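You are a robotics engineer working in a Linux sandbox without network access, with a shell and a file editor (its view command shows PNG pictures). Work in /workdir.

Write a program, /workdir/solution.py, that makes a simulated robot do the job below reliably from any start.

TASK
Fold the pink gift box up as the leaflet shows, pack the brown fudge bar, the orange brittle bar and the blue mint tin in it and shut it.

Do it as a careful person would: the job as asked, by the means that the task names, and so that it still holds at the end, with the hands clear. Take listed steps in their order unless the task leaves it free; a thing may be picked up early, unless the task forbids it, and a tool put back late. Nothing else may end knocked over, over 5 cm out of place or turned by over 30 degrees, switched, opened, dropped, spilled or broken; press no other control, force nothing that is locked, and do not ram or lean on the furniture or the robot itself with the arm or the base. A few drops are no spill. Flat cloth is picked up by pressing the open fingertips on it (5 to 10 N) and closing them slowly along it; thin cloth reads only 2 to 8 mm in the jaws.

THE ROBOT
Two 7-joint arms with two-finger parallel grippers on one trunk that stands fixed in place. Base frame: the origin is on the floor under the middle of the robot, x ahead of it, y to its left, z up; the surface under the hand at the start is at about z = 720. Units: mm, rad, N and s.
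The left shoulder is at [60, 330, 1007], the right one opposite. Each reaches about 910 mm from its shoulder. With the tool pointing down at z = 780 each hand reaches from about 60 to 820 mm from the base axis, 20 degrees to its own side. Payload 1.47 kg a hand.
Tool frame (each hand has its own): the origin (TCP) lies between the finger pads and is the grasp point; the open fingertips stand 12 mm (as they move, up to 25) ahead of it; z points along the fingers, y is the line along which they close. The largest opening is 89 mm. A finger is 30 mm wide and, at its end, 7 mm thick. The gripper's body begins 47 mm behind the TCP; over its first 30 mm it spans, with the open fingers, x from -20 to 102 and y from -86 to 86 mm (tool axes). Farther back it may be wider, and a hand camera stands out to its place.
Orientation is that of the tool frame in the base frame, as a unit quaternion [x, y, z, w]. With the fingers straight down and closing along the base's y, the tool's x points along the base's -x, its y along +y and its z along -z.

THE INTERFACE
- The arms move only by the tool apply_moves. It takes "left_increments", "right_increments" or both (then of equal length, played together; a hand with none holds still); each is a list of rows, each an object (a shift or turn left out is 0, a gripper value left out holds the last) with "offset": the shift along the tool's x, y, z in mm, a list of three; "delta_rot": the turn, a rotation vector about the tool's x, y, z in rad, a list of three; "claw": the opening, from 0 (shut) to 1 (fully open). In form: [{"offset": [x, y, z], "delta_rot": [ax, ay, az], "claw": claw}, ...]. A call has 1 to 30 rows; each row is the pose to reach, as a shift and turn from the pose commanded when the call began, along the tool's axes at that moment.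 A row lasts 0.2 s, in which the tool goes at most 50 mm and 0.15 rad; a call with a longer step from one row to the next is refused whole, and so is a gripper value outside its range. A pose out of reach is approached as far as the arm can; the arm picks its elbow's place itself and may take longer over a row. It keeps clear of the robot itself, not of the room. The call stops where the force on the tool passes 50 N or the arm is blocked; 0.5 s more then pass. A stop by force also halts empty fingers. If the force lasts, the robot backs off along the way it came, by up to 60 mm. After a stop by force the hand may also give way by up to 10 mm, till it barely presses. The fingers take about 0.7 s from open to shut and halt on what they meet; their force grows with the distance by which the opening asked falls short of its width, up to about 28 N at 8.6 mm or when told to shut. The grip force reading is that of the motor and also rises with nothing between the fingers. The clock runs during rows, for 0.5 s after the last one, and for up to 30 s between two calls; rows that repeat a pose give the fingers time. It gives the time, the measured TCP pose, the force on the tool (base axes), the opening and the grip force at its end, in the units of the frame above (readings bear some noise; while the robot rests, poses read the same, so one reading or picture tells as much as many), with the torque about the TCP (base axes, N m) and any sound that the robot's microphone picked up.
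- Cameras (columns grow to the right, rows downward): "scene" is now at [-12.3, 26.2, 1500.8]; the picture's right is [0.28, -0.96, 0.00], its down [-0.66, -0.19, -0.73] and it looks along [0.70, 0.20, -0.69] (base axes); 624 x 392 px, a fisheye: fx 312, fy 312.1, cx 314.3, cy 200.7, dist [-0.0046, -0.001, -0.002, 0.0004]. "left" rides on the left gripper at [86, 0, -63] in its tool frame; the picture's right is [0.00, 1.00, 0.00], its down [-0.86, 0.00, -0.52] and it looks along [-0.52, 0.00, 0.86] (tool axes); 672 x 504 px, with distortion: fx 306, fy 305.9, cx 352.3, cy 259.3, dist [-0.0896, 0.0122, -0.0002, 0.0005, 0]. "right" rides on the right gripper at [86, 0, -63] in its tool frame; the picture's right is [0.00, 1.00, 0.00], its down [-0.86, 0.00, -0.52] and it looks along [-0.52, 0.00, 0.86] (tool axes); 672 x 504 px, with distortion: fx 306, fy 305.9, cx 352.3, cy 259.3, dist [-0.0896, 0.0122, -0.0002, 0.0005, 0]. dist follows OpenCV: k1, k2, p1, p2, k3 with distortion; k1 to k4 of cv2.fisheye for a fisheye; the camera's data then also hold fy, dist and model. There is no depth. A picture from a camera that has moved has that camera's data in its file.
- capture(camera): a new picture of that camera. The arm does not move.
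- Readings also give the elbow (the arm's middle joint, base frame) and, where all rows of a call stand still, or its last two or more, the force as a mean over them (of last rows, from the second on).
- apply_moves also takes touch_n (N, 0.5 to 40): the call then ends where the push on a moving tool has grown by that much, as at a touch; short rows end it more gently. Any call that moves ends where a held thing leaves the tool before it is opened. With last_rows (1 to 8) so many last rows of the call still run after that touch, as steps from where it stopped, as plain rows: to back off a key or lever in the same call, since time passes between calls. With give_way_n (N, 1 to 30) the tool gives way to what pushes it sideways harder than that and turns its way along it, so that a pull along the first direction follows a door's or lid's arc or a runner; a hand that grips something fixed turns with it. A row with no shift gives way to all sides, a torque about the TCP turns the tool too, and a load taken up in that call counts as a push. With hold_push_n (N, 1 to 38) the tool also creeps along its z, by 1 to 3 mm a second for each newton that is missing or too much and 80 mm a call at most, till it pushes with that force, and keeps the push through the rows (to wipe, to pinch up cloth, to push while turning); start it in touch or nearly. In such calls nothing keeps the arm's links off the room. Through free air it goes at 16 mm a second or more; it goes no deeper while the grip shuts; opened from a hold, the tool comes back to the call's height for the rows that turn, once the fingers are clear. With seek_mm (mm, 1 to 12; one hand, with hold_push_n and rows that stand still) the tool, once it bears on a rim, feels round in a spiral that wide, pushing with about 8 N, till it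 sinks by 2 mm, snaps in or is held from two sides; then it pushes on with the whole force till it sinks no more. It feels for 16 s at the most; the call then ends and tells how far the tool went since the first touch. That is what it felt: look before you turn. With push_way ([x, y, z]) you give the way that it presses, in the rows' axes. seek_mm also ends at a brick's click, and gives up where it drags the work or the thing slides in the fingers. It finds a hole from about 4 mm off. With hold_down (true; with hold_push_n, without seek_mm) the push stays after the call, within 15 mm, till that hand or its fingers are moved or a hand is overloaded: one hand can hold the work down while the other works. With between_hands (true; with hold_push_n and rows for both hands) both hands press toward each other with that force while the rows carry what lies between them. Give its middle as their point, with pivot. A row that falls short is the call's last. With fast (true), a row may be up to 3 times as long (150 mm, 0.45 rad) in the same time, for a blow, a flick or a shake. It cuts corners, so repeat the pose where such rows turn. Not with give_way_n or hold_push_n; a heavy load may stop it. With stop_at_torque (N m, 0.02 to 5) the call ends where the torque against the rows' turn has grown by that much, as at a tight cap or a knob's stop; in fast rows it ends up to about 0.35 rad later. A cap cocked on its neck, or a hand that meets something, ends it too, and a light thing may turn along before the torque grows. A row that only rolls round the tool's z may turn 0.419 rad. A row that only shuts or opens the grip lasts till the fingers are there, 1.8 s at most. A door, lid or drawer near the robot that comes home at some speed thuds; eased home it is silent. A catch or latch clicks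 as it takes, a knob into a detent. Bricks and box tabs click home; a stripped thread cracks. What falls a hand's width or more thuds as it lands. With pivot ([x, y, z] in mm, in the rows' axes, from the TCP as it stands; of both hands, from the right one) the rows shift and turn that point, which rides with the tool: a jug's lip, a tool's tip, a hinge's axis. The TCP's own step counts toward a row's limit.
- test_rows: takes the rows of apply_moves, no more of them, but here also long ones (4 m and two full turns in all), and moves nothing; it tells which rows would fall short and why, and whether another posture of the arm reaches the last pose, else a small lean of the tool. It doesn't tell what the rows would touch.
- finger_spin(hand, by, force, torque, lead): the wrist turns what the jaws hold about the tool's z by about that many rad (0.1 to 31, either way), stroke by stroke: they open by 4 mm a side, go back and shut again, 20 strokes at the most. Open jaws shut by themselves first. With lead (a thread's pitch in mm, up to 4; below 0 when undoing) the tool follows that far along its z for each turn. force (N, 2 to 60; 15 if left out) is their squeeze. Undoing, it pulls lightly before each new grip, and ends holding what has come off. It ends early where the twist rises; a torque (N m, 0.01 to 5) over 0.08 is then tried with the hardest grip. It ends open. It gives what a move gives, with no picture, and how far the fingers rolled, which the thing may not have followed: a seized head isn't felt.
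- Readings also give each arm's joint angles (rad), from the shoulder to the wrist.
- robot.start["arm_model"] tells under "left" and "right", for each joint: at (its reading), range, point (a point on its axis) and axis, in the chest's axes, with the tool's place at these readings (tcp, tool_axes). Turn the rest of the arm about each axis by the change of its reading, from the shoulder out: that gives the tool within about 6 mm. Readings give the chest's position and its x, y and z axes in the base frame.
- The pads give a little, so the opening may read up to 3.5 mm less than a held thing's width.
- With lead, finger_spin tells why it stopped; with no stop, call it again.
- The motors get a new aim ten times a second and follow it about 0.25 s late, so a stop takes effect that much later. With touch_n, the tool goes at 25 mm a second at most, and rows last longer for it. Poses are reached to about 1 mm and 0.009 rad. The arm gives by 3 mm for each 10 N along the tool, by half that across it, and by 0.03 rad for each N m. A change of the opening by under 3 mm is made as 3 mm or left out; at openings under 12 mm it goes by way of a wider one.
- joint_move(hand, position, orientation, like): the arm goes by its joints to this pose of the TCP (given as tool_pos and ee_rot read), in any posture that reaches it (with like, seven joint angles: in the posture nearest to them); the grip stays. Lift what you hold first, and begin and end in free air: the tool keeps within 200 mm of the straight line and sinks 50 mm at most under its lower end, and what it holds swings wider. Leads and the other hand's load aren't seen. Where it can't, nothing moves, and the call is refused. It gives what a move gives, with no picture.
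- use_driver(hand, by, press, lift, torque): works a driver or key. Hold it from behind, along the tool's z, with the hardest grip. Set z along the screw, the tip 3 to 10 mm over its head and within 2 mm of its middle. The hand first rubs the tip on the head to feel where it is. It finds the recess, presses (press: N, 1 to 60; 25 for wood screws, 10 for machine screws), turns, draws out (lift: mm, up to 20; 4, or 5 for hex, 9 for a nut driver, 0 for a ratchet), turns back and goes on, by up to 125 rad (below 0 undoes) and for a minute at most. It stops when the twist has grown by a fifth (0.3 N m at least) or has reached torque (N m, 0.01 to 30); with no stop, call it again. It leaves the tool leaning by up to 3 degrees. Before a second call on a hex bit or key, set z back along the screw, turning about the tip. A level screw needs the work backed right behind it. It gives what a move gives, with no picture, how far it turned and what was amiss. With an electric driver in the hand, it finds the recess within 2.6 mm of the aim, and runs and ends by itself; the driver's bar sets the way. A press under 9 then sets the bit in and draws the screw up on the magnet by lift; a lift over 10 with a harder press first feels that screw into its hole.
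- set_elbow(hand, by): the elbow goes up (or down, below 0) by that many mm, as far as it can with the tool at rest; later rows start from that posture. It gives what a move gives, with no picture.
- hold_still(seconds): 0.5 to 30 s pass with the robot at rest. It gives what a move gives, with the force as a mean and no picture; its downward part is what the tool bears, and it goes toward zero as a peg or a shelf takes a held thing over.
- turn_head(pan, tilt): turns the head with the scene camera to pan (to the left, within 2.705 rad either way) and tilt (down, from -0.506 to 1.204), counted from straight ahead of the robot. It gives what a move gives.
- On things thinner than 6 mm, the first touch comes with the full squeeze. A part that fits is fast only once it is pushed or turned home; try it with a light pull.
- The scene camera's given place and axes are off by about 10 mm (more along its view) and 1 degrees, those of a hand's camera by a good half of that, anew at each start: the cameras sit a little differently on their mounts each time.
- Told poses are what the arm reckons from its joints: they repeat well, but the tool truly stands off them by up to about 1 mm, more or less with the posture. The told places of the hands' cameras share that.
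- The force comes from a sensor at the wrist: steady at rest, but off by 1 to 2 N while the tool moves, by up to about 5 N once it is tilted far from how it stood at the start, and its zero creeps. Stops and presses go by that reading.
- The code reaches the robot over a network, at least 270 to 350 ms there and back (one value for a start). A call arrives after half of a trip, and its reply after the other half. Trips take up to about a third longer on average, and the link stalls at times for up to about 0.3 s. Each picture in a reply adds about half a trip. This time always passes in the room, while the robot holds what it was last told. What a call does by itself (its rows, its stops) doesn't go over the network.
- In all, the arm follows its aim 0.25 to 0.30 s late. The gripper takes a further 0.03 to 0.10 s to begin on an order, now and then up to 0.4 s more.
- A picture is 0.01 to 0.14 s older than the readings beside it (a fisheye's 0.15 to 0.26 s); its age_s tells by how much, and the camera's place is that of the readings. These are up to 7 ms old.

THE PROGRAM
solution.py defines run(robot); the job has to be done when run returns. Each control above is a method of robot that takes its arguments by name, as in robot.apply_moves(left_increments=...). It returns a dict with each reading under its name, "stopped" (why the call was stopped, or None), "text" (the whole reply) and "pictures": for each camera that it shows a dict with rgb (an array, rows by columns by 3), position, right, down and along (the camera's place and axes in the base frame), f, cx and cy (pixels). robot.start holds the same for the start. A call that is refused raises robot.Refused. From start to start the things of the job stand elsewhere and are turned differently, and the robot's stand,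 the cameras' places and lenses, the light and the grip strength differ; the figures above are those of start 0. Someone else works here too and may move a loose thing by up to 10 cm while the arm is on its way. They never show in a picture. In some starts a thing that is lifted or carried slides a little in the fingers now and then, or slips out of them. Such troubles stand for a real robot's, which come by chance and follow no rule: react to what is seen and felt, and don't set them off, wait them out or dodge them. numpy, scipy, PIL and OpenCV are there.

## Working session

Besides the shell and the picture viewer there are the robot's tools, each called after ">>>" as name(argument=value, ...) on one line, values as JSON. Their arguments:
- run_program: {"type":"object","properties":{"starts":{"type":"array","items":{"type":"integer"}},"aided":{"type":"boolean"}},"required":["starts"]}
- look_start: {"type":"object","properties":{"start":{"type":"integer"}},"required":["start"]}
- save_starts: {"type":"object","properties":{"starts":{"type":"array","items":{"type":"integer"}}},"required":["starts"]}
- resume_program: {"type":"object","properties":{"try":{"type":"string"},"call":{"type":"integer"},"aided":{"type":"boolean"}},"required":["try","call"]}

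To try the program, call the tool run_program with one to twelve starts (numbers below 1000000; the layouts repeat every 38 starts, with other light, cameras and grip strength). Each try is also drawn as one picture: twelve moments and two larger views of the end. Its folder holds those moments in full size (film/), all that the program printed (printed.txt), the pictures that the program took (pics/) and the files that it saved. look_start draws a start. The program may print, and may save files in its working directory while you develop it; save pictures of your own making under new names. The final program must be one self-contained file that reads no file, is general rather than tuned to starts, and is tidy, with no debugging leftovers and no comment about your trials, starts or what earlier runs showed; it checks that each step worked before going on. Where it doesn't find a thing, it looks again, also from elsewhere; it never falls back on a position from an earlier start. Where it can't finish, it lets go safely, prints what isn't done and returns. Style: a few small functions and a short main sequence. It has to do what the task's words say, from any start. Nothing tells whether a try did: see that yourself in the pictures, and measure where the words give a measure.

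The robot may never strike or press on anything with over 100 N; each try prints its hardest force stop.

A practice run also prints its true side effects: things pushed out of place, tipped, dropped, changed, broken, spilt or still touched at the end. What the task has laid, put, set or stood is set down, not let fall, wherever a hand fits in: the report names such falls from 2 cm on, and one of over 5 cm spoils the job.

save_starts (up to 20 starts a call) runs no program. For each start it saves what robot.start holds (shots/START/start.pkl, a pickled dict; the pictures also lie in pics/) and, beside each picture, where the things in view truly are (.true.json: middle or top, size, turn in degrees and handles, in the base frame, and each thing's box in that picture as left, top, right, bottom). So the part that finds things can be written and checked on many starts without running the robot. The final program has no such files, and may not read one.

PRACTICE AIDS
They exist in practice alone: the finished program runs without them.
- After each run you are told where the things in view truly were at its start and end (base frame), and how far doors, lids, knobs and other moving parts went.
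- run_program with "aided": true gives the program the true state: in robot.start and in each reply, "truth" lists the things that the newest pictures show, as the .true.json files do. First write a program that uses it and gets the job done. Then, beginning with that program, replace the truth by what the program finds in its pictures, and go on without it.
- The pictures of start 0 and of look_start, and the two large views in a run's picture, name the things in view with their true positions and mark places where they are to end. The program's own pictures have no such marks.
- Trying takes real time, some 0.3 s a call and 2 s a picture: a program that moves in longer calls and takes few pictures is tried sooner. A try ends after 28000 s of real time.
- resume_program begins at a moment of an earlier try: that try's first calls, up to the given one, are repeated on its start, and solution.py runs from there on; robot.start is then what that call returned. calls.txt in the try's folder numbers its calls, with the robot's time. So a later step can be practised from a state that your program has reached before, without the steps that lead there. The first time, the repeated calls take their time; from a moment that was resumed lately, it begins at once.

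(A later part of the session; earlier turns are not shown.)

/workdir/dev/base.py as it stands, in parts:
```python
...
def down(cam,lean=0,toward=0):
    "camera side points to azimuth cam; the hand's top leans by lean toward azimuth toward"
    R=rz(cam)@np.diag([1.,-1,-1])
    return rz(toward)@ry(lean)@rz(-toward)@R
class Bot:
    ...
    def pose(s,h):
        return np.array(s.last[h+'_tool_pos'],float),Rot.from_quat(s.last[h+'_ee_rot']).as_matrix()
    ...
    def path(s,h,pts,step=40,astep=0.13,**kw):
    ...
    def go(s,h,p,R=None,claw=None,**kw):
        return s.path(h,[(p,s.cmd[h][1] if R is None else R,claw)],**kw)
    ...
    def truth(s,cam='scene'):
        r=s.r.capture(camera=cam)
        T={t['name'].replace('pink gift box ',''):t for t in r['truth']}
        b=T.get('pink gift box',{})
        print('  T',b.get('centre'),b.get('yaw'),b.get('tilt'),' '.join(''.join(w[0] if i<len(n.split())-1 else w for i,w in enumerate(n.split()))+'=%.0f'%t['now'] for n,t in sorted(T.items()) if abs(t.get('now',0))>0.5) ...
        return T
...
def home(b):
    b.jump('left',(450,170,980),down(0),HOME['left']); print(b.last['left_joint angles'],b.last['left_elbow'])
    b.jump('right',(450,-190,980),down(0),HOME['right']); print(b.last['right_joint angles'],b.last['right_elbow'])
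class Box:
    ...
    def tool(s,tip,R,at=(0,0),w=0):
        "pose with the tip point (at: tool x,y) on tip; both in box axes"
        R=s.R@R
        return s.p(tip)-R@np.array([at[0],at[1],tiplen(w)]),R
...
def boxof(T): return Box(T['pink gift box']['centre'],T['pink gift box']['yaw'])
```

```bash
cd /workdir && ls . dev runs && cat dev/base.py
```

```text
.:
dev
pics
runs
shots
show.py
solution.py
start0

dev:
base.py
cam.py
mont.py
t1.py

runs:
003_start0
004_start2
005_start11
006_start11
007_start11
008_start11
009_start11
010_start11
011_start11
012_start28
import numpy as np, cv2
from scipy.spatial.transform import Rotation as Rot
np.set_printoptions(precision=1,suppress=True,linewidth=200)
def unit(v):
    v=np.asarray(v,float); return v/np.linalg.norm(v)
def frame(z,x):
    z=unit(z); x=np.asarray(x,float); x=unit(x-z*(x@z)); return np.c_[x,np.cross(z,x),z]
def rz(a): return Rot.from_euler('z',a,degrees=True).as_matrix()
def rx(a): return Rot.from_euler('x',a,degrees=True).as_matrix()
def ry(a): return Rot.from_euler('y',a,degrees=True).as_matrix()
def down(cam,lean=0,toward=0):
    "camera side points to azimuth cam; the hand's top leans by lean toward azimuth toward"
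    R=rz(cam)@np.diag([1.,-1,-1])
    return rz(toward)@ry(lean)@rz(-toward)@R
class Bot:
    def __init__(s,robot):
        s.r=robot; s.last=robot.start
        s.cmd={}
        for h in ('left','right'): s.sync(h)
    def pose(s,h):
        return np.array(s.last[h+'_tool_pos'],float),Rot.from_quat(s.last[h+'_ee_rot']).as_matrix()
    def sync(s,h): s.cmd[h]=s.pose(h)
    def note(s):
        t=[l for l in s.last['text'].split('\n') if l.split(':')[0] not in s.last and 'allow a turn' not in l]
        st=s.last['stopped']
        if st and 'as much as was asked' in st: st=None
        if st or t: print('   !',st,t)
    def path(s,h,pts,step=40,astep=0.13,**kw):
        way=[]; p0,R0=s.cmd[h]
        for pt in pts:
            p,R=np.array(pt[0],float),pt[1]; c=pt[2] if len(pt)>2 else None
            rv=Rot.from_matrix(R0.T@R).as_rotvec()
            n=int(max(1,np.ceil(np.linalg.norm(p-p0)/step),np.ceil(np.linalg.norm(rv)/astep)))
            way+=[(p0+(p-p0)*i/n,R0@Rot.from_rotvec(rv*i/n).as_matrix(),c) for i in range(1,n+1)]
            p0,R0=p,R
        for k in range(0,len(way),30):
            p0,R0=s.cmd[h]
            rows=[dict(offset=(R0.T@(q-p0)).tolist(),delta_rot=Rot.from_matrix(R0.T@Q).as_rotvec().tolist(),**({} if c is None else dict(claw=c))) for q,Q,c in way[k:k+30]]
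            s.last=s.r.apply_moves(**{h+'_increments':rows},**kw)
            s.cmd[h]=way[k:k+30][-1][:2]
            s.note()
            if s.last['stopped'] or 'short by' in s.last['text'] or 'hold_push_n' in kw: s.sync(h); break
        return s.last
    def go(s,h,p,R=None,claw=None,**kw):
        return s.path(h,[(p,s.cmd[h][1] if R is None else R,claw)],**kw)
    def jump(s,h,p,R,like=None):
        kw={} if like is None else dict(like=list(like))
        s.last=s.r.joint_move(hand=h,position=list(map(float,p)),orientation=Rot.from_matrix(R).as_quat().tolist(),**kw); s.note(); s.cmd[h]=(np.array(p,float),R)
    def truth(s,cam='scene'):
        r=s.r.capture(camera=cam)
        T={t['name'].replace('pink gift box ',''):t for t in r['truth']}
        b=T.get('pink gift box',{})
        print('  T',b.get('centre'),b.get('yaw'),b.get('tilt'),' '.join(''.join(w[0] if i<len(n.split())-1 else w for i,w in enumerate(n.split()))+'=%.0f'%t['now'] for n,t in sorted(T.items()) if abs(t.get('now',0))>0.5))
        return T
def tiplen(w): return np.sqrt(55**2-(w/2-8.9)**2)-29.9
HOME={'left':[0.45,0.0,0.0,2.0,0.0,1.15,0.5],'right':[0.45,0.0,0.0,2.0,0.0,1.15,0.5]}
def home(b):
    b.jump('left',(450,170,980),down(0),HOME['left']); print(b.last['left_joint angles'],b.last['left_elbow'])
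    b.jump('right',(450,-190,980),down(0),HOME['right']); print(b.last['right_joint angles'],b.last['right_elbow'])
class Box:
    def __init__(s,c,yaw): s.c=np.array([c[0],c[1],720.]); s.yaw=yaw; s.R=rz(yaw)
    def p(s,*a): return s.c+s.R@np.array(a,float).ravel()
    def inv(s,p): return s.R.T@(np.array(p)-s.c)
    def tool(s,tip,R,at=(0,0),w=0):
        "pose with the tip point (at: tool x,y) on tip; both in box axes"
        R=s.R@R
        return s.p(tip)-R@np.array([at[0],at[1],tiplen(w)]),R
def show(b,B,h,at=(0,0),w=0,tag=''):
    p,R=b.pose(h)
    print(tag,h[0],B.inv(p+R@np.array([at[0],at[1],tiplen(w)])),'F',B.R.T@b.last[h+'_ft_force'],'q',np.round(b.last[h+'_joint angles'],1))
def turn(b,h,p,az0,az1,claw=None,R1=None):
    "vertical tool from azimuth az0 to az1 (unwrapped) while going to p"
    p0=b.cmd[h][0]; n=int(abs(az1-az0)//45)+1
    b.path(h,[(p0+(np.array(p)-p0)*i/n,down(az0+(az1-az0)*i/n),claw) for i in range(1,n+1)])
def boxof(T): return Box(T['pink gift box']['centre'],T['pink gift box']['yaw'])
```

View /workdir/runs/012_start28/film.png

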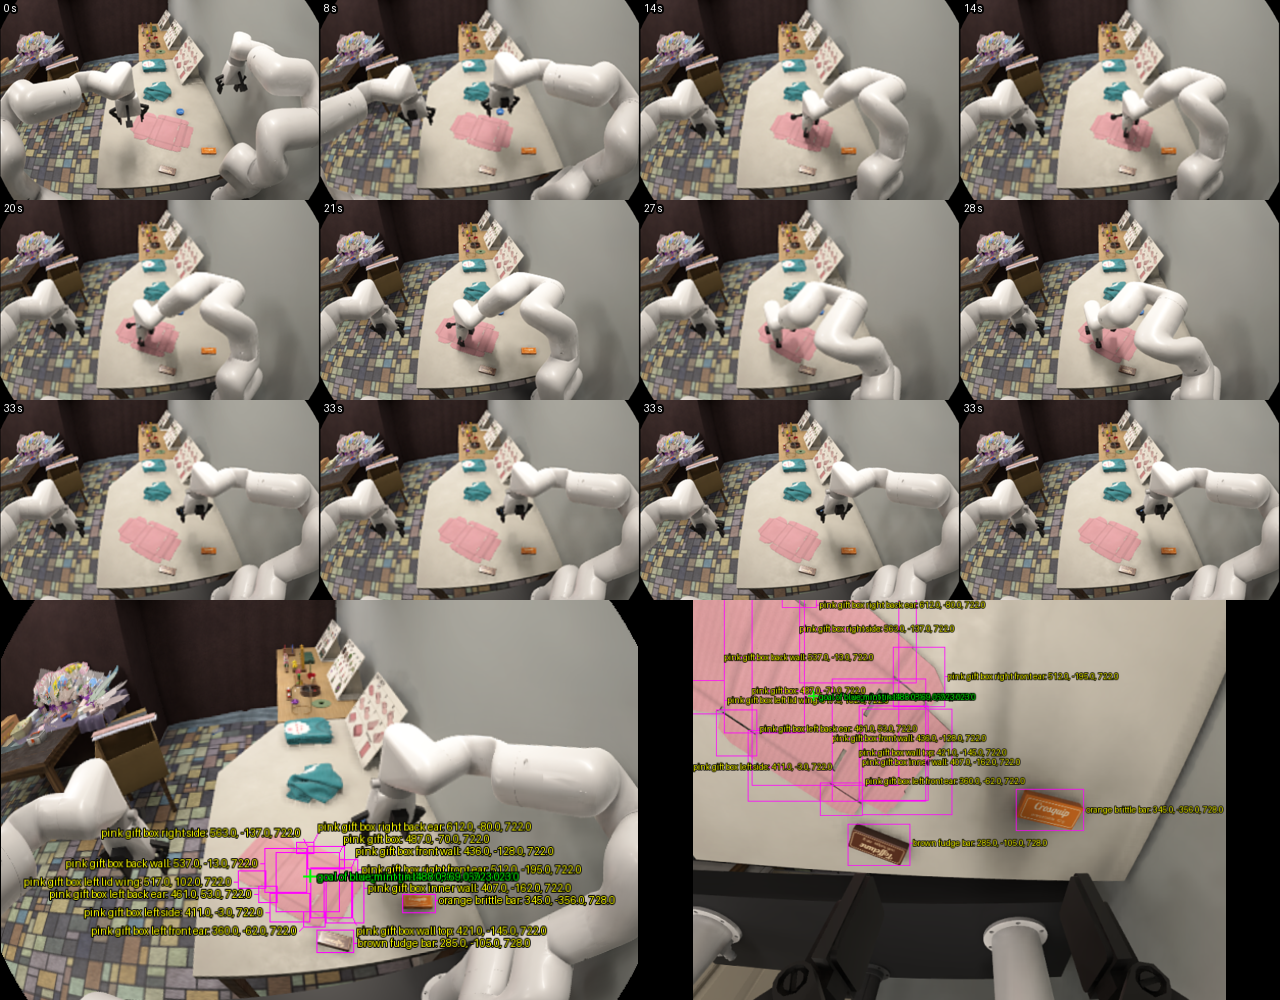

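```bash
cd /workdir && ls && cat dev/base.py && ls dev runs
```

```text
dev
pics
runs
shots
show.py
solution.py
start0
import numpy as np, cv2
from scipy.spatial.transform import Rotation as Rot
np.set_printoptions(precision=1,suppress=True,linewidth=200)
def unit(v):
    v=np.asarray(v,float); return v/np.linalg.norm(v)
def frame(z,x):
    z=unit(z); x=np.asarray(x,float); x=unit(x-z*(x@z)); return np.c_[x,np.cross(z,x),z]
def rz(a): return Rot.from_euler('z',a,degrees=True).as_matrix()
def rx(a): return Rot.from_euler('x',a,degrees=True).as_matrix()
def ry(a): return Rot.from_euler('y',a,degrees=True).as_matrix()
def down(cam,lean=0,toward=0):
    "camera side points to azimuth cam; the hand's top leans by lean toward azimuth toward"
    R=rz(cam)@np.diag([1.,-1,-1])
    return rz(toward)@ry(lean)@rz(-toward)@R
class Bot:
    def __init__(s,robot):
        s.r=robot; s.last=robot.start
        s.cmd={}
        for h in ('left','right'): s.sync(h)
    def pose(s,h):
        return np.array(s.last[h+'_tool_pos'],float),Rot.from_quat(s.last[h+'_ee_rot']).as_matrix()
    def sync(s,h): s.cmd[h]=s.pose(h)
    def note(s):
        t=[l for l in s.last['text'].split('\n') if l.split(':')[0] not in s.last and 'allow a turn' not in l]
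        st=s.last['stopped']
        if st and 'as much as was asked' in st: st=None
        if st or t: print('   !',st,t)
    def path(s,h,pts,step=40,astep=0.13,**kw):
        way=[]; p0,R0=s.cmd[h]
        for pt in pts:
            p,R=np.array(pt[0],float),pt[1]; c=pt[2] if len(pt)>2 else None
            rv=Rot.from_matrix(R0.T@R).as_rotvec()
            n=int(max(1,np.ceil(np.linalg.norm(p-p0)/step),np.ceil(np.linalg.norm(rv)/astep)))
            way+=[(p0+(p-p0)*i/n,R0@Rot.from_rotvec(rv*i/n).as_matrix(),c) for i in range(1,n+1)]
            p0,R0=p,R
        for k in range(0,len(way),30):
            p0,R0=s.cmd[h]
            rows=[dict(offset=(R0.T@(q-p0)).tolist(),delta_rot=Rot.from_matrix(R0.T@Q).as_rotvec().tolist(),**({} if c is None else dict(claw=c))) for q,Q,c in way[k:k+30]]
            s.last=s.r.apply_moves(**{h+'_increments':rows},**kw)
            s.cmd[h]=way[k:k+30][-1][:2]
            s.note()
            if s.last['stopped'] or 'short by' in s.last['text'] or 'hold_push_n' in kw: s.sync(h); break
        return s.last
    def go(s,h,p,R=None,claw=None,**kw):
        return s.path(h,[(p,s.cmd[h][1] if R is None else R,claw)],**kw)
    def jump(s,h,p,R,like=None):
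        kw={} if like is None else dict(like=list(like))
        s.last=s.r.joint_move(hand=h,position=list(map(float,p)),orientation=Rot.from_matrix(R).as_quat().tolist(),**kw); s.note(); s.cmd[h]=(np.array(p,float),R)
    def truth(s,cam='scene'):
        r=s.r.capture(camera=cam)
        T={t['name'].replace('pink gift box ',''):t for t in r['truth']}
        b=T.get('pink gift box',{})
        print('  T',b.get('centre'),b.get('yaw'),b.get('tilt'),' '.join(''.join(w[0] if i<len(n.split())-1 else w for i,w in enumerate(n.split()))+'=%.0f'%t['now'] for n,t in sorted(T.items()) if abs(t.get('now',0))>0.5))
        return T
def tiplen(w): return np.sqrt(55**2-(w/2-8.9)**2)-29.9
HOME={'left':[0.45,0.0,0.0,2.0,0.0,1.15,0.5],'right':[0.45,0.0,0.0,2.0,0.0,1.15,0.5]}
def home(b):
    b.jump('left',(450,170,980),down(0),HOME['left']); print(b.last['left_joint angles'],b.last['left_elbow'])
    b.jump('right',(450,-190,980),down(0),HOME['right']); print(b.last['right_joint angles'],b.last['right_elbow'])
class Box:
    def __init__(s,c,yaw): s.c=np.array([c[0],c[1],720.]); s.yaw=yaw; s.R=rz(yaw)
    def p(s,*a): return s.c+s.R@np.array(a,float).ravel()
    def inv(s,p): return s.R.T@(np.array(p)-s.c)
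    def tool(s,tip,R,at=(0,0),w=0):
        "pose with the tip point (at: tool x,y) on tip; both in box axes"
        R=s.R@R
        return s.p(tip)-R@np.array([at[0],at[1],tiplen(w)]),R
def show(b,B,h,at=(0,0),w=0,tag=''):
    p,R=b.pose(h)
    print(tag,h[0],B.inv(p+R@np.array([at[0],at[1],tiplen(w)])),'F',B.R.T@b.last[h+'_ft_force'],'q',np.round(b.last[h+'_joint angles'],1))
def turn(b,h,p,az0,az1,claw=None,R1=None):
    "vertical tool from azimuth az0 to az1 (unwrapped) while going to p"
    p0=b.cmd[h][0]; n=int(abs(az1-az0)//45)+1
    b.path(h,[(p0+(np.array(p)-p0)*i/n,down(az0+(az1-az0)*i/n),claw) for i in range(1,n+1)])
def boxof(T): return Box(T['pink gift box']['centre'],T['pink gift box']['yaw'])
dev:
base.py
cam.py
mont.py
t1.py

runs:
003_start0
004_start2
005_start11
006_start11
007_start11
008_start11
009_start11
010_start11
011_start11
012_start28
```

```bash
cd /workdir && cat dev/cam.py && cat dev/mont.py && cat dev/t1.py && cat show.py
```

```text
import numpy as np, cv2, json, pickle
def K(p): return np.array([[p['f'],0,p['cx']],[0,p.get('fy',p['f']),p['cy']],[0,0,1.]])
def Rc(p):
    R=np.array([p['right'],p['down'],p['along']],float)
    u,s,vt=np.linalg.svd(R); return u@vt
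def project(p,P):
    P=np.asarray(P,float).reshape(-1,3)
    c=(P-np.array(p['position']))@Rc(p).T
    d=np.array(p['dist'],float)
    if p['model']=='fisheye':
        r=np.hypot(c[:,0],c[:,1])+1e-9; th=np.arctan2(r,c[:,2])
        td=th*(1+d[0]*th**2+d[1]*th**4+d[2]*th**6+d[3]*th**8)
        x,y=c[:,0]/r*td,c[:,1]/r*td
    else:
        z=np.maximum(c[:,2],1e-3)
        x0,y0=c[:,0]/z,c[:,1]/z; r2=x0*x0+y0*y0
        k=1+d[0]*r2+d[1]*r2**2+d[4]*r2**3
        x=x0*k+2*d[2]*x0*y0+d[3]*(r2+2*x0*x0); y=y0*k+d[2]*(r2+2*y0*y0)+2*d[3]*x0*y0
    return np.c_[x*p['f']+p['cx'],y*p['fy']+p['cy']]
def rays(p,uv):
    uv=np.asarray(uv,float).reshape(-1,1,2)
    if p['model']=='fisheye': n=cv2.fisheye.undistortPoints(uv,K(p),np.array(p['dist'],float))
    else: n=cv2.undistortPointsIter(uv,K(p),np.array(p['dist'],float),None,None,(3,50,1e-9))
    n=n.reshape(-1,2)
    return np.c_[n,np.ones(len(n))]@Rc(p)
def onplane(p,uv,z):
    r=rays(p,uv); o=np.array(p['position'])
    return o+r*((z-o[2])/r[:,2])[:,None]
def load(path):
    p=json.load(open(path.replace('.png','.json'))); p['rgb']=cv2.imread(path)[:,:,::-1].copy(); return p
def ortho(p,x0,x1,y0,y1,z,res=1.0):
    xs=np.arange(x1,x0,-res); ys=np.arange(y1,y0,-res)
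    X,Y=np.meshgrid(xs,ys,indexing='ij')
    uv=project(p,np.c_[X.ravel(),Y.ravel(),np.full(X.size,z)]).reshape(*X.shape,2).astype(np.float32)
    return cv2.remap(p['rgb'],uv[...,0],uv[...,1],cv2.INTER_CUBIC)
import sys,glob,cv2,numpy as np,os
# mont.py run cam [cols] [scale] [idx...]
run=sorted(glob.glob('/workdir/runs/%03d_*'%int(sys.argv[1])))[0]
cam=sys.argv[2]; cols=int(sys.argv[3]) if len(sys.argv)>3 else 3; sc=float(sys.argv[4]) if len(sys.argv)>4 else 0.75
f=[x for x in sorted(glob.glob(run+'/pics/*.png')) if not os.path.basename(x).startswith('000') and (cam=='all' or cam in x or (cam=='hand' and 'scene' not in x))]
if len(sys.argv)>5: f=[f[int(i)] for i in sys.argv[5:]]
ims=[]
for x in f:
    im=cv2.imread(x); im=cv2.resize(im,(int(672*sc),int(504*sc)),interpolation=cv2.INTER_AREA if sc<1 else cv2.INTER_CUBIC)
    cv2.putText(im,os.path.basename(x)[:-4],(4,16),0,0.5,(0,255,255),1); ims.append(im)
while len(ims)%cols: ims.append(ims[0]*0)
cv2.imwrite('/workdir/pics/m.png',np.vstack([np.hstack(ims[i:i+cols]) for i in range(0,len(ims),cols)])); print(len(f))
def run(robot):
    b=Bot(robot); home(b)
    b.go('left',(400,300,980))
    B=Box((530,-164),-29)
    turn(b,'right',B.p(0,0,60),0,61,1)
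    b.go('right',B.p(0,0,22))
    b.go('right',B.p(0,0,8),touch_n=2,step=2); print(b.pose('right')[0])
    b.path('right',[b.cmd['right']]*3,hold_push_n=6); print(b.pose('right')[0],b.last['right_ft_force'])
    p=b.cmd['right'][0]
    b.path('right',[((500,-20,p[2]),down(61))],hold_push_n=6,step=15); print(b.pose('right')[0],b.last['right_ft_force'])
    b.truth()
    p=b.cmd['right'][0]
    b.path('right',[((500,-20+40*i/4,p[2]),down(61-151*i/4)) for i in range(1,5)],hold_push_n=6,step=15,astep=0.1); print(b.pose('right')[0],b.last['right_ft_force'],b.last['right_torque'])
    b.truth()
    b.go('right',b.cmd['right'][0]+(0,0,100))
    b.go('right',(430,-250,950),down(0))
    b.truth()
import json,glob,sys
for s in range(38):
    T={}
    for f in sorted(glob.glob(f'shots/{s}/pics/*.true.json')):
        for t in json.load(open(f))['things']: T[t['name']]=t
    o=[]
    for n in T:
        if n in ('pink gift box',) or not n.startswith('pink'):
            t=T[n]; o.append(f"{n[:9]} {t.get('centre')} {t.get('size')} {t['yaw']}")
    print(s,' | '.join(sorted(o,reverse=True)))
```

View /workdir/start0/pics/000_scene.png

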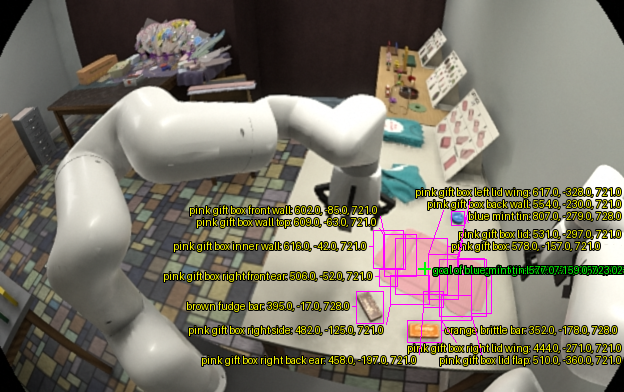

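```bash
cd /workdir && python show.py | sed -e 's/\[[0-9.]*, [0-9.]*, [0-9.]*\] \(-\?[0-9.]* \?\(|\|$\)\)/\1/g' -e 's/, 72[0-9.]*\]/]/g' -e 's/\.0//g' | cut -c1-200; cat runs/012_start28/printed.txt; ls runs/012_start28
```

```text
0 pink gift [578, -157] 162 | orange br [352, -178] -81 | brown fud [395, -17] 39 | blue mint [807, -279] 98
1 pink gift [567, -147] -163 | orange br [360, -276] -175 | brown fud [399, -33] 148 | blue mint [816, -320] -125
2 pink gift [508, -210] -53 | orange br [309, -195] 133 | brown fud [355, 10] -108 | blue mint [717, -335] 149
3 pink gift [604, -110] 132 | orange br [328, -175] 127 | brown fud [419, 67] -34 | blue mint [739, -332] -68
4 pink gift [653, -289] 169 | orange br [396, -107] 90 | brown fud [417, 113] 117 | blue mint [820, -249] 99
5 pink gift [646, -85] 131 | orange br [355, -175] 106 | brown fud [362, 25] 74 | blue mint [734, -267] -145
6 pink gift [534, -152] -158 | orange br [354, 132] -30 | brown fud [309, -142] 179 | blue mint [736, -186] 14
7 pink gift [588, -177] -20 | orange br [429, -113] -99 | brown fud [539, 102] -35 | blue mint [828, -302] 103
8 pink gift [586, -113] 176 | orange br [379, -127] -49 | brown fud [752, -69] -85 | blue mint [739, -198] 13
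9 pink gift [500, 13] -45 | orange br [380, -190] -156 | brown fud [540, -174] 5 | blue mint [710, -198] 148
10 pink gift [486, -234] 120 | orange br [370, 9] 119 | brown fud [619, -64] 44 | blue mint [732, -433] 131
11 pink gift [546, -45] -70 | orange br [478, -265] -134 | brown fud [334, 90] -5 | blue mint [780, -295] -140
12 pink gift [521, -462] 98 | orange br [552, -232] -12 | brown fud [380, -94] 92 | blue mint [753, -226] -95
13 pink gift [606, -169] 168 | orange br [397, -97] 143 | brown fud [419, 103] 79 | blue mint [750, -332] 137
14 pink gift [628, -44] -10 | orange br [398, -178] -155 | brown fud [498, 121] -98 | blue mint [829, -191] 130
15 pink gift [565, -152] 175 | orange br [344, -222] -148 | brown fud [388, -27] 60 | blue mint [742, -363] -96
16 pink gift [594, -157] -43 | orange br [464, -336] -144 | brown fud [364, -71] 168 | blue mint [838, -364] 149
17 pink gift [515, -160] -152 | orange br [329, -216] -104 | brown fud [375, 29] 23 | blue mint [803, -320] -122
18 pink gift [589, -183] -63 | orange br [349, -293] 157 | brown fud [343, -92] -174 | blue mint [812, -408] 35
19 pink gift [536, -222] 102 | orange br [338, -106] -96 | brown fud [444, -30] 102 | blue mint [850, -127] -87
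20 pink gift [545, -60] -74 | orange br [364, -164] 152 | brown fud [330, -61] 132 | blue mint [537, -293] 22
21 pink gift [594, -158] -115 | orange br [290, -163] 80 | brown fud [262, 70] 83 | blue mint [630, -381] 168
22 pink gift [618, -228] -36 | orange br [417, -52] 126 | brown fud [482, 109] -54 | blue mint [768, -396] -120
23 pink gift [507, -195] -45 | orange br [296, -8] 98 | brown fud [425, 52] -169 | blue mint [695, -443] -31
24 pink gift [647, 259] 26 | orange br [565, -5] 38 | brown fud [418, 158] 13 | blue mint [822, 20] 161
25 pink gift [506, -73] 39 | orange br [456, -262] -98 | brown fud [315, -75] -168 | blue mint [830, -199] -49
26 pink gift [537, -226] -89 | orange br [390, -347] -56 | brown fud [451, 111] 57 | blue mint [735, -403] -77
27 pink gift [528, -295] -6 | orange br [442, -9] 63 | brown fud [364, -129] -119 | blue mint [709, -194] -14
28 pink gift [530, -164] -29 | orange br [345, -356] -106 | brown fud [285, -105] 62 | blue mint [668, -275] 89
29 pink gift [552, -246] -50 | orange br [351, -233] 47 | brown fud [440, 80] 12 | blue mint [766, -289] 174
30 pink gift [518, -189] 93 | orange br [376, 84] -26 | brown fud [374, -1] 174 | blue mint [848, -133] -86
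31 pink gift [539, -9] -31 | orange br [343, -20] 133 | brown fud [339, -250] 128 | blue mint [853, -360] -132
32 pink gift [626, -96] -176 | orange br [351, -347] -12 | brown fud [355, -79] -38 | blue mint [789, -421] -147
33 pink gift [532, -515] -37 | orange br [324, -433] 172 | brown fud [334, -277] 3 | blue mint [734, -469] 101
34 pink gift [603, 43] 1 | orange br [417, -177] 66 | brown fud [372, 67] -7 | blue mint [778, -258] 65
35 pink gift [562, -52] 108 | orange br [291, -133] -175 | brown fud [335, -3] 72 | blue mint [754, -129] 100
36 pink gift [539, 19] -108 | orange br [337, 15] -116 | brown fud [375, 187] 133 | blue mint [662, -295] 61
37 pink gift [591, -105] 126 | orange br [317, -62] 44 | brown fud [306, 111] -142 | blue mint [816, -301] -71
[0.304, -0.169, 0.082, 2.187, 0.01, 1.121, 0.379] [61.2, 324.9, 1305.2]
[0.328, -0.194, 0.016, 2.21, 0.003, 1.124, 0.339] [55.0, -331.1, 1304.9]
[ 529.9 -164.   736.2]
[ 530.  -164.   735.9] [-3.3, -1.8, 8.3]
[500.2 -20.5 735.9] [-0.1, -3.4, 7.7]
  T [518.0, -68.0, 721.0] -30.0 0 
[499.6  22.5 736.3] [0.7, -0.3, 5.9] [-0.05, 0.01, 0.17]
  T [487.0, -70.0, 722.0] -41.0 0 
  T [487.0, -70.0, 722.0] -41.0 0 
calls.txt
film
film.png
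pics
printed.txt
solution.py
```

```bash
cd /workdir && cat > dev/t1.py <<'EOF'
def press(b,h,p,R,n,claw=None):
    b.go(h,np.array(p)+(0,0,40),R,claw)
    b.go(h,np.array(p)+(0,0,6))
    b.go(h,np.array(p)+(0,0,-6),touch_n=2,step=2)
    b.path(h,[b.cmd[h]]*3,hold_push_n=n,push_way=list(R.T@np.array([0,0,-1.])))
def slide(b,h,d,n):
    p,R=b.cmd[h]
    for i in range(1,4):
        p1=b.cmd[h][0]+np.array(d)/3
        b.path(h,[(p1,R)],hold_push_n=n,step=5,push_way=list(R.T@np.array([0,0,-1.]))); print('  ',b.pose(h)[0],b.last[h+'_ft_force'])
    b.go(h,b.cmd[h][0]+(0,0,40)); print('   free',b.last[h+'_ft_force'])
def run(robot):
    b=Bot(robot); home(b)
    W=Box((0,0),0)
    b.go('left',(400,300,980))
    print('table flat'); p,R=W.tool((600,100,0),down(0),w=89); press(b,'left',p,R,10,1); slide(b,'left',(0,45,0),10)
    print('table corner'); p,R=W.tool((600,100,0),down(0,25,0),at=(15,0)); press(b,'left',p,R,10,0); slide(b,'left',(0,45,0),10)
    b.go('left',(400,300,980),down(0))
    B=boxof(b.truth())
    print('base corner'); p,R=B.tool((0,40,3),down(163,25,163),at=(15,0)); press(b,'right',p,R,6,0); slide(b,'right',(0,60,0),6)
    B=boxof(b.truth())
    print('lid corner'); p,R=B.tool((0,150,3),down(163,25,163),at=(15,0)); press(b,'right',p,R,6,0); slide(b,'right',(0,-60,0),6)
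    B=boxof(b.truth())
    print('flap corner'); p,R=B.tool((0,215,3),down(163,25,163),at=(15,0)); press(b,'right',p,R,6,0); slide(b,'right',(60,0,0),6)
    B=boxof(b.truth())
    print('flap flat shut'); p,R=B.tool((0,215,3),down(163)); press(b,'right',p,R,6,0); slide(b,'right',(-60,0,0),6)
    B=boxof(b.truth())
EOF
cat dev/base.py dev/t1.py > solution.py
```

```text
(no output)
```

>>> run_program(starts=[1], aided=true)

```text
start 1: the program ran to its end; ended at 90 s after 57 calls; force stops 0; side effects: none; picture: runs/013_start1/film.png
truly, at the start (base frame, mm): pink gift box middle [567.0, -147.0, 721.0], turned -163.0 degrees; brown fudge bar middle [399.0, -33.0, 728.0], turned 148.0 degrees; pink gift box inside top [568.0, -149.0, 723.0], turned -163.0 degrees; orange brittle bar middle [360.0, -276.0, 728.0], turned -175.0 degrees; blue mint tin middle [816.0, -320.0, 728.0], turned -125.0 degrees; pink gift box right back ear middle [493.0, -249.0, 721.0], turned to 0.0 degrees (shut 90.0, open 0.0); pink gift box right lid wing middle [524.0, -317.0, 721.0], turned to 0.0 degrees (shut 90.0, open 0.0); pink gift box right side middle [470.0, -177.0, 721.0], turned to -0.0 degrees (shut 90.0, open 0.0); pink gift box lid middle [610.0, -288.0, 721.0], turned to 0.0 degrees (shut 90.0, open 0.0); pink gift box back wall middle [589.0, -220.0, 721.0], turned to 0.0 degrees (shut 90.0, open 0.0); pink gift box right front ear middle [448.0, -103.0, 721.0], turned to -0.0 degrees (shut 90.0, open 0.0); pink gift box lid flap middle [629.0, -352.0, 721.0], turned to 0.0 degrees (shut 90.0, open 0.0); pink gift box inner wall middle [532.0, -31.0, 721.0], turned to 0.0 degrees (shut 90.0, open 0.0); pink gift box wall top middle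 [538.0, -52.0, 721.0], turned to -0.0 degrees (shut 90.0, open 0.0); pink gift box front wall middle [545.0, -74.0, 721.0], turned to -0.0 degrees (shut 90.0, open 0.0); pink gift box left front ear middle [641.0, -44.0, 721.0], turned to -0.0 degrees (shut 90.0, open 0.0)
truly, at the end (base frame, mm): pink gift box middle [557.0, -146.0, 722.0], turned -164.0 degrees; brown fudge bar middle [392.0, -26.0, 728.0], turned 153.0 degrees; pink gift box inside top [558.0, -148.0, 723.0], turned -164.0 degrees; orange brittle bar middle [360.0, -276.0, 728.0], turned -175.0 degrees; blue mint tin middle [816.0, -320.0, 728.0], turned -125.0 degrees; pink gift box lid flap middle [617.0, -352.0, 721.0], turned to 0.0 degrees (shut 90.0, open 0.0); pink gift box lid middle [598.0, -288.0, 721.0], turned to 0.0 degrees (shut 90.0, open 0.0); pink gift box right lid wing middle [512.0, -316.0, 722.0], turned to 0.0 degrees (shut 90.0, open 0.0); pink gift box left lid wing middle [686.0, -265.0, 722.0], turned to 0.0 degrees (shut 90.0, open 0.0); pink gift box back wall middle [579.0, -220.0, 722.0], turned to -0.0 degrees (shut 90.0, open 0.0); pink gift box right back ear middle [481.0, -247.0, 722.0], turned to 0.0 degrees (shut 90.0, open 0.0); pink gift box left back ear middle [675.0, -191.0, 722.0], turned to 0.0 degrees (shut 90.0, open 0.0); pink gift box right side middle [460.0, -175.0, 722.0], turned to 0.0 degrees (shut 90.0, open 0.0); pink gift box left side middle [654.0, -118.0, 722.0], turned to 0.0 degrees (shut 90.0, open 0.0); pink gift box front wall middle [536.0, -73.0, 721.0], turned to 0.0 degrees (shut 90.0, open 0.0); pink gift box right front ear middle [439.0, -100.0, 722.0], turned to 0.3 degrees (shut 90.0, open 0.0)
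truly, parts that move: pink gift box right back ear turns from 90 (shut) to 0 (open) degrees: 0 at the start, 0 to 0 on the way, 0 at the end; pink gift box right lid wing turns from 90 (shut) to 0 (open) degrees: 0 at the start, 0 to 0 on the way, 0 at the end; pink gift box right side turns from 90 (shut) to 0 (open) degrees: -0 at the start, -0 to -0 on the way, 0 at the end; pink gift box lid turns from 90 (shut) to 0 (open) degrees: 0 at the start, 0 to 0 on the way, 0 at the end; pink gift box back wall turns from 90 (shut) to 0 (open) degrees: 0 at the start, 0 to 0 on the way, -0 at the end; pink gift box right front ear turns from 90 (shut) to 0 (open) degrees: -0 at the start, -0 to 0.3 on the way, 0.3 at the end; pink gift box lid flap turns from 90 (shut) to 0 (open) degrees: 0 at the start, 0 to 0 on the way, 0 at the end; pink gift box inner wall turns from 90 (shut) to 0 (open) degrees: 0 at the start, 0 to 0 on the way, 0 at the end
[0.302, -0.166, 0.084, 2.182, 0.014, 1.127, 0.379] [62.1, 325.0, 1305.1]
[0.326, -0.188, 0.016, 2.206, 0.003, 1.124, 0.34] [56.9, -330.0, 1305.0]
table flat
   [601.3 109.4 732. ] [-0.2, -5.0, 7.1]
   [601.6 123.3 732.3] [-1.2, -5.9, 9.8]
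   [602.1 137.5 732.1] [-1.0, -6.6, 10.2]
   free [0.2, -0.5, 0.4]
table corner
   [596.3 116.2 748.7] [-0.3, -5.7, 9.0]
   [596.8 130.3 748.9] [0.2, -6.3, 9.1]
   [597.  145.2 748.7] [0.6, -6.2, 9.8]
   free [0.1, 0.1, -0.2]
  T [567.0, -147.0, 721.0] -163.0 0 
base corner
   [ 577.2 -166.8  751.2] [0.4, -3.1, 5.2]
   [ 576.8 -147.   751.1] [1.1, -3.1, 5.5]
   [ 576.6 -126.8  751.2] [0.2, -3.3, 6.2]
   free [0.3, -0.1, 0.3]
  T [569.0, -102.0, 721.0] -163.0 0 
lid corner
   [ 609.9 -260.7  751.1] [0.3, 2.5, 5.6]
   [ 610.3 -280.9  751.2] [0.4, 2.4, 5.6]
   [ 610.3 -301.1  751.2] [0.9, 2.6, 5.8]
   free [0.2, -0.2, 0.2]
  T [572.0, -146.0, 722.0] -163.0 0 
flap corner
   [ 650.5 -353.6  751.3] [-2.0, -0.3, 4.5]
   [ 670.1 -353.8  751. ] [-2.1, 0.0, 5.5]
   [ 671.5 -353.7  751.4] [-2.2, -0.6, 5.5]
   free [0.3, -0.4, 0.7]
  T [594.0, -149.0, 722.0] -161.0 0 
flap flat shut
   [ 649.9 -352.6  747.2] [2.8, 0.1, 6.6]
   [ 629.8 -352.3  747.1] [3.1, -0.2, 6.5]
   [ 609.1 -352.   747.3] [2.9, -0.1, 5.5]
   free [0.3, -0.4, 0.0]
  T [557.0, -146.0, 722.0] -164.0 0
```

```bash
cd /workdir
ls runs/011_start11/pics runs/010_start11/pics | grep png | tr '\n' ' '; python dev/mont.py 11 all 3 0.7; cat runs/011_start11/solution.py | sed -n '/^def run/,$p'
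```

```text
000_left.png 000_right.png 000_scene.png 016_left.png 019_left.png 021_left.png 024_left.png 026_left.png 028_left.png 029_left.png 039_left.png 042_left.png 044_left.png 047_left.png 049_left.png 052_left.png 054_left.png 057_left.png 059_left.png 062_left.png 11
def run(robot):
    b=Bot(robot)
    B=Box((552,-45),-70)
    Rw=down(180); at=(-15,0)
    b.path('left',[B.tool((-125,0,30),Rw,at),B.tool((-125,0,0.7),Rw,at)])
    b.path('right',[b.cmd['right']]*3,hold_push_n=25,hold_down=True,push_way=list(b.cmd['right'][1].T@[0,0,-1.])); show(b,B,'right',(15,0))
    def P(a,r,off=0):
        t=np.radians(a); return (-81.5-r*np.cos(t)-off*np.sin(t),0,1.5+r*np.sin(t)-off*np.cos(t))
    b.path('left',[B.tool((-118,0,0.7),Rw,at)]*2,step=2); show(b,B,'left',at)
    for a0,a1 in ((7,20),(20,35),(35,50)):
        b.path('left',[B.tool(np.array(P(a,37))-(0,0,5.5),Rw,at) for a in np.arange(a0,a1+1,2.5)]+[B.tool(np.array(P(a1,37))-(0,0,5.5),Rw,at)]*2); show(b,B,'left',at,tag=a1)
    b.truth('left')
    b.go('left',*B.tool((-125,0,5),Rw,at),step=5); b.truth('left')
    a0=35
    for a1 in (70,90,110,130):
        b.path('left',[B.tool(P(a,30,1.5),Rw,at) for a in np.arange(a0,a1+1,5)]+[B.tool(P(a1,30,1.5),Rw,at)]*2); show(b,B,'left',at,tag=a1)
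        b.truth('left')
        a0=a1-35
        b.path('left',[B.tool(P(a,30,1.5),Rw,at) for a in np.arange(a1,a0-1,-5)]); b.truth('left')
```

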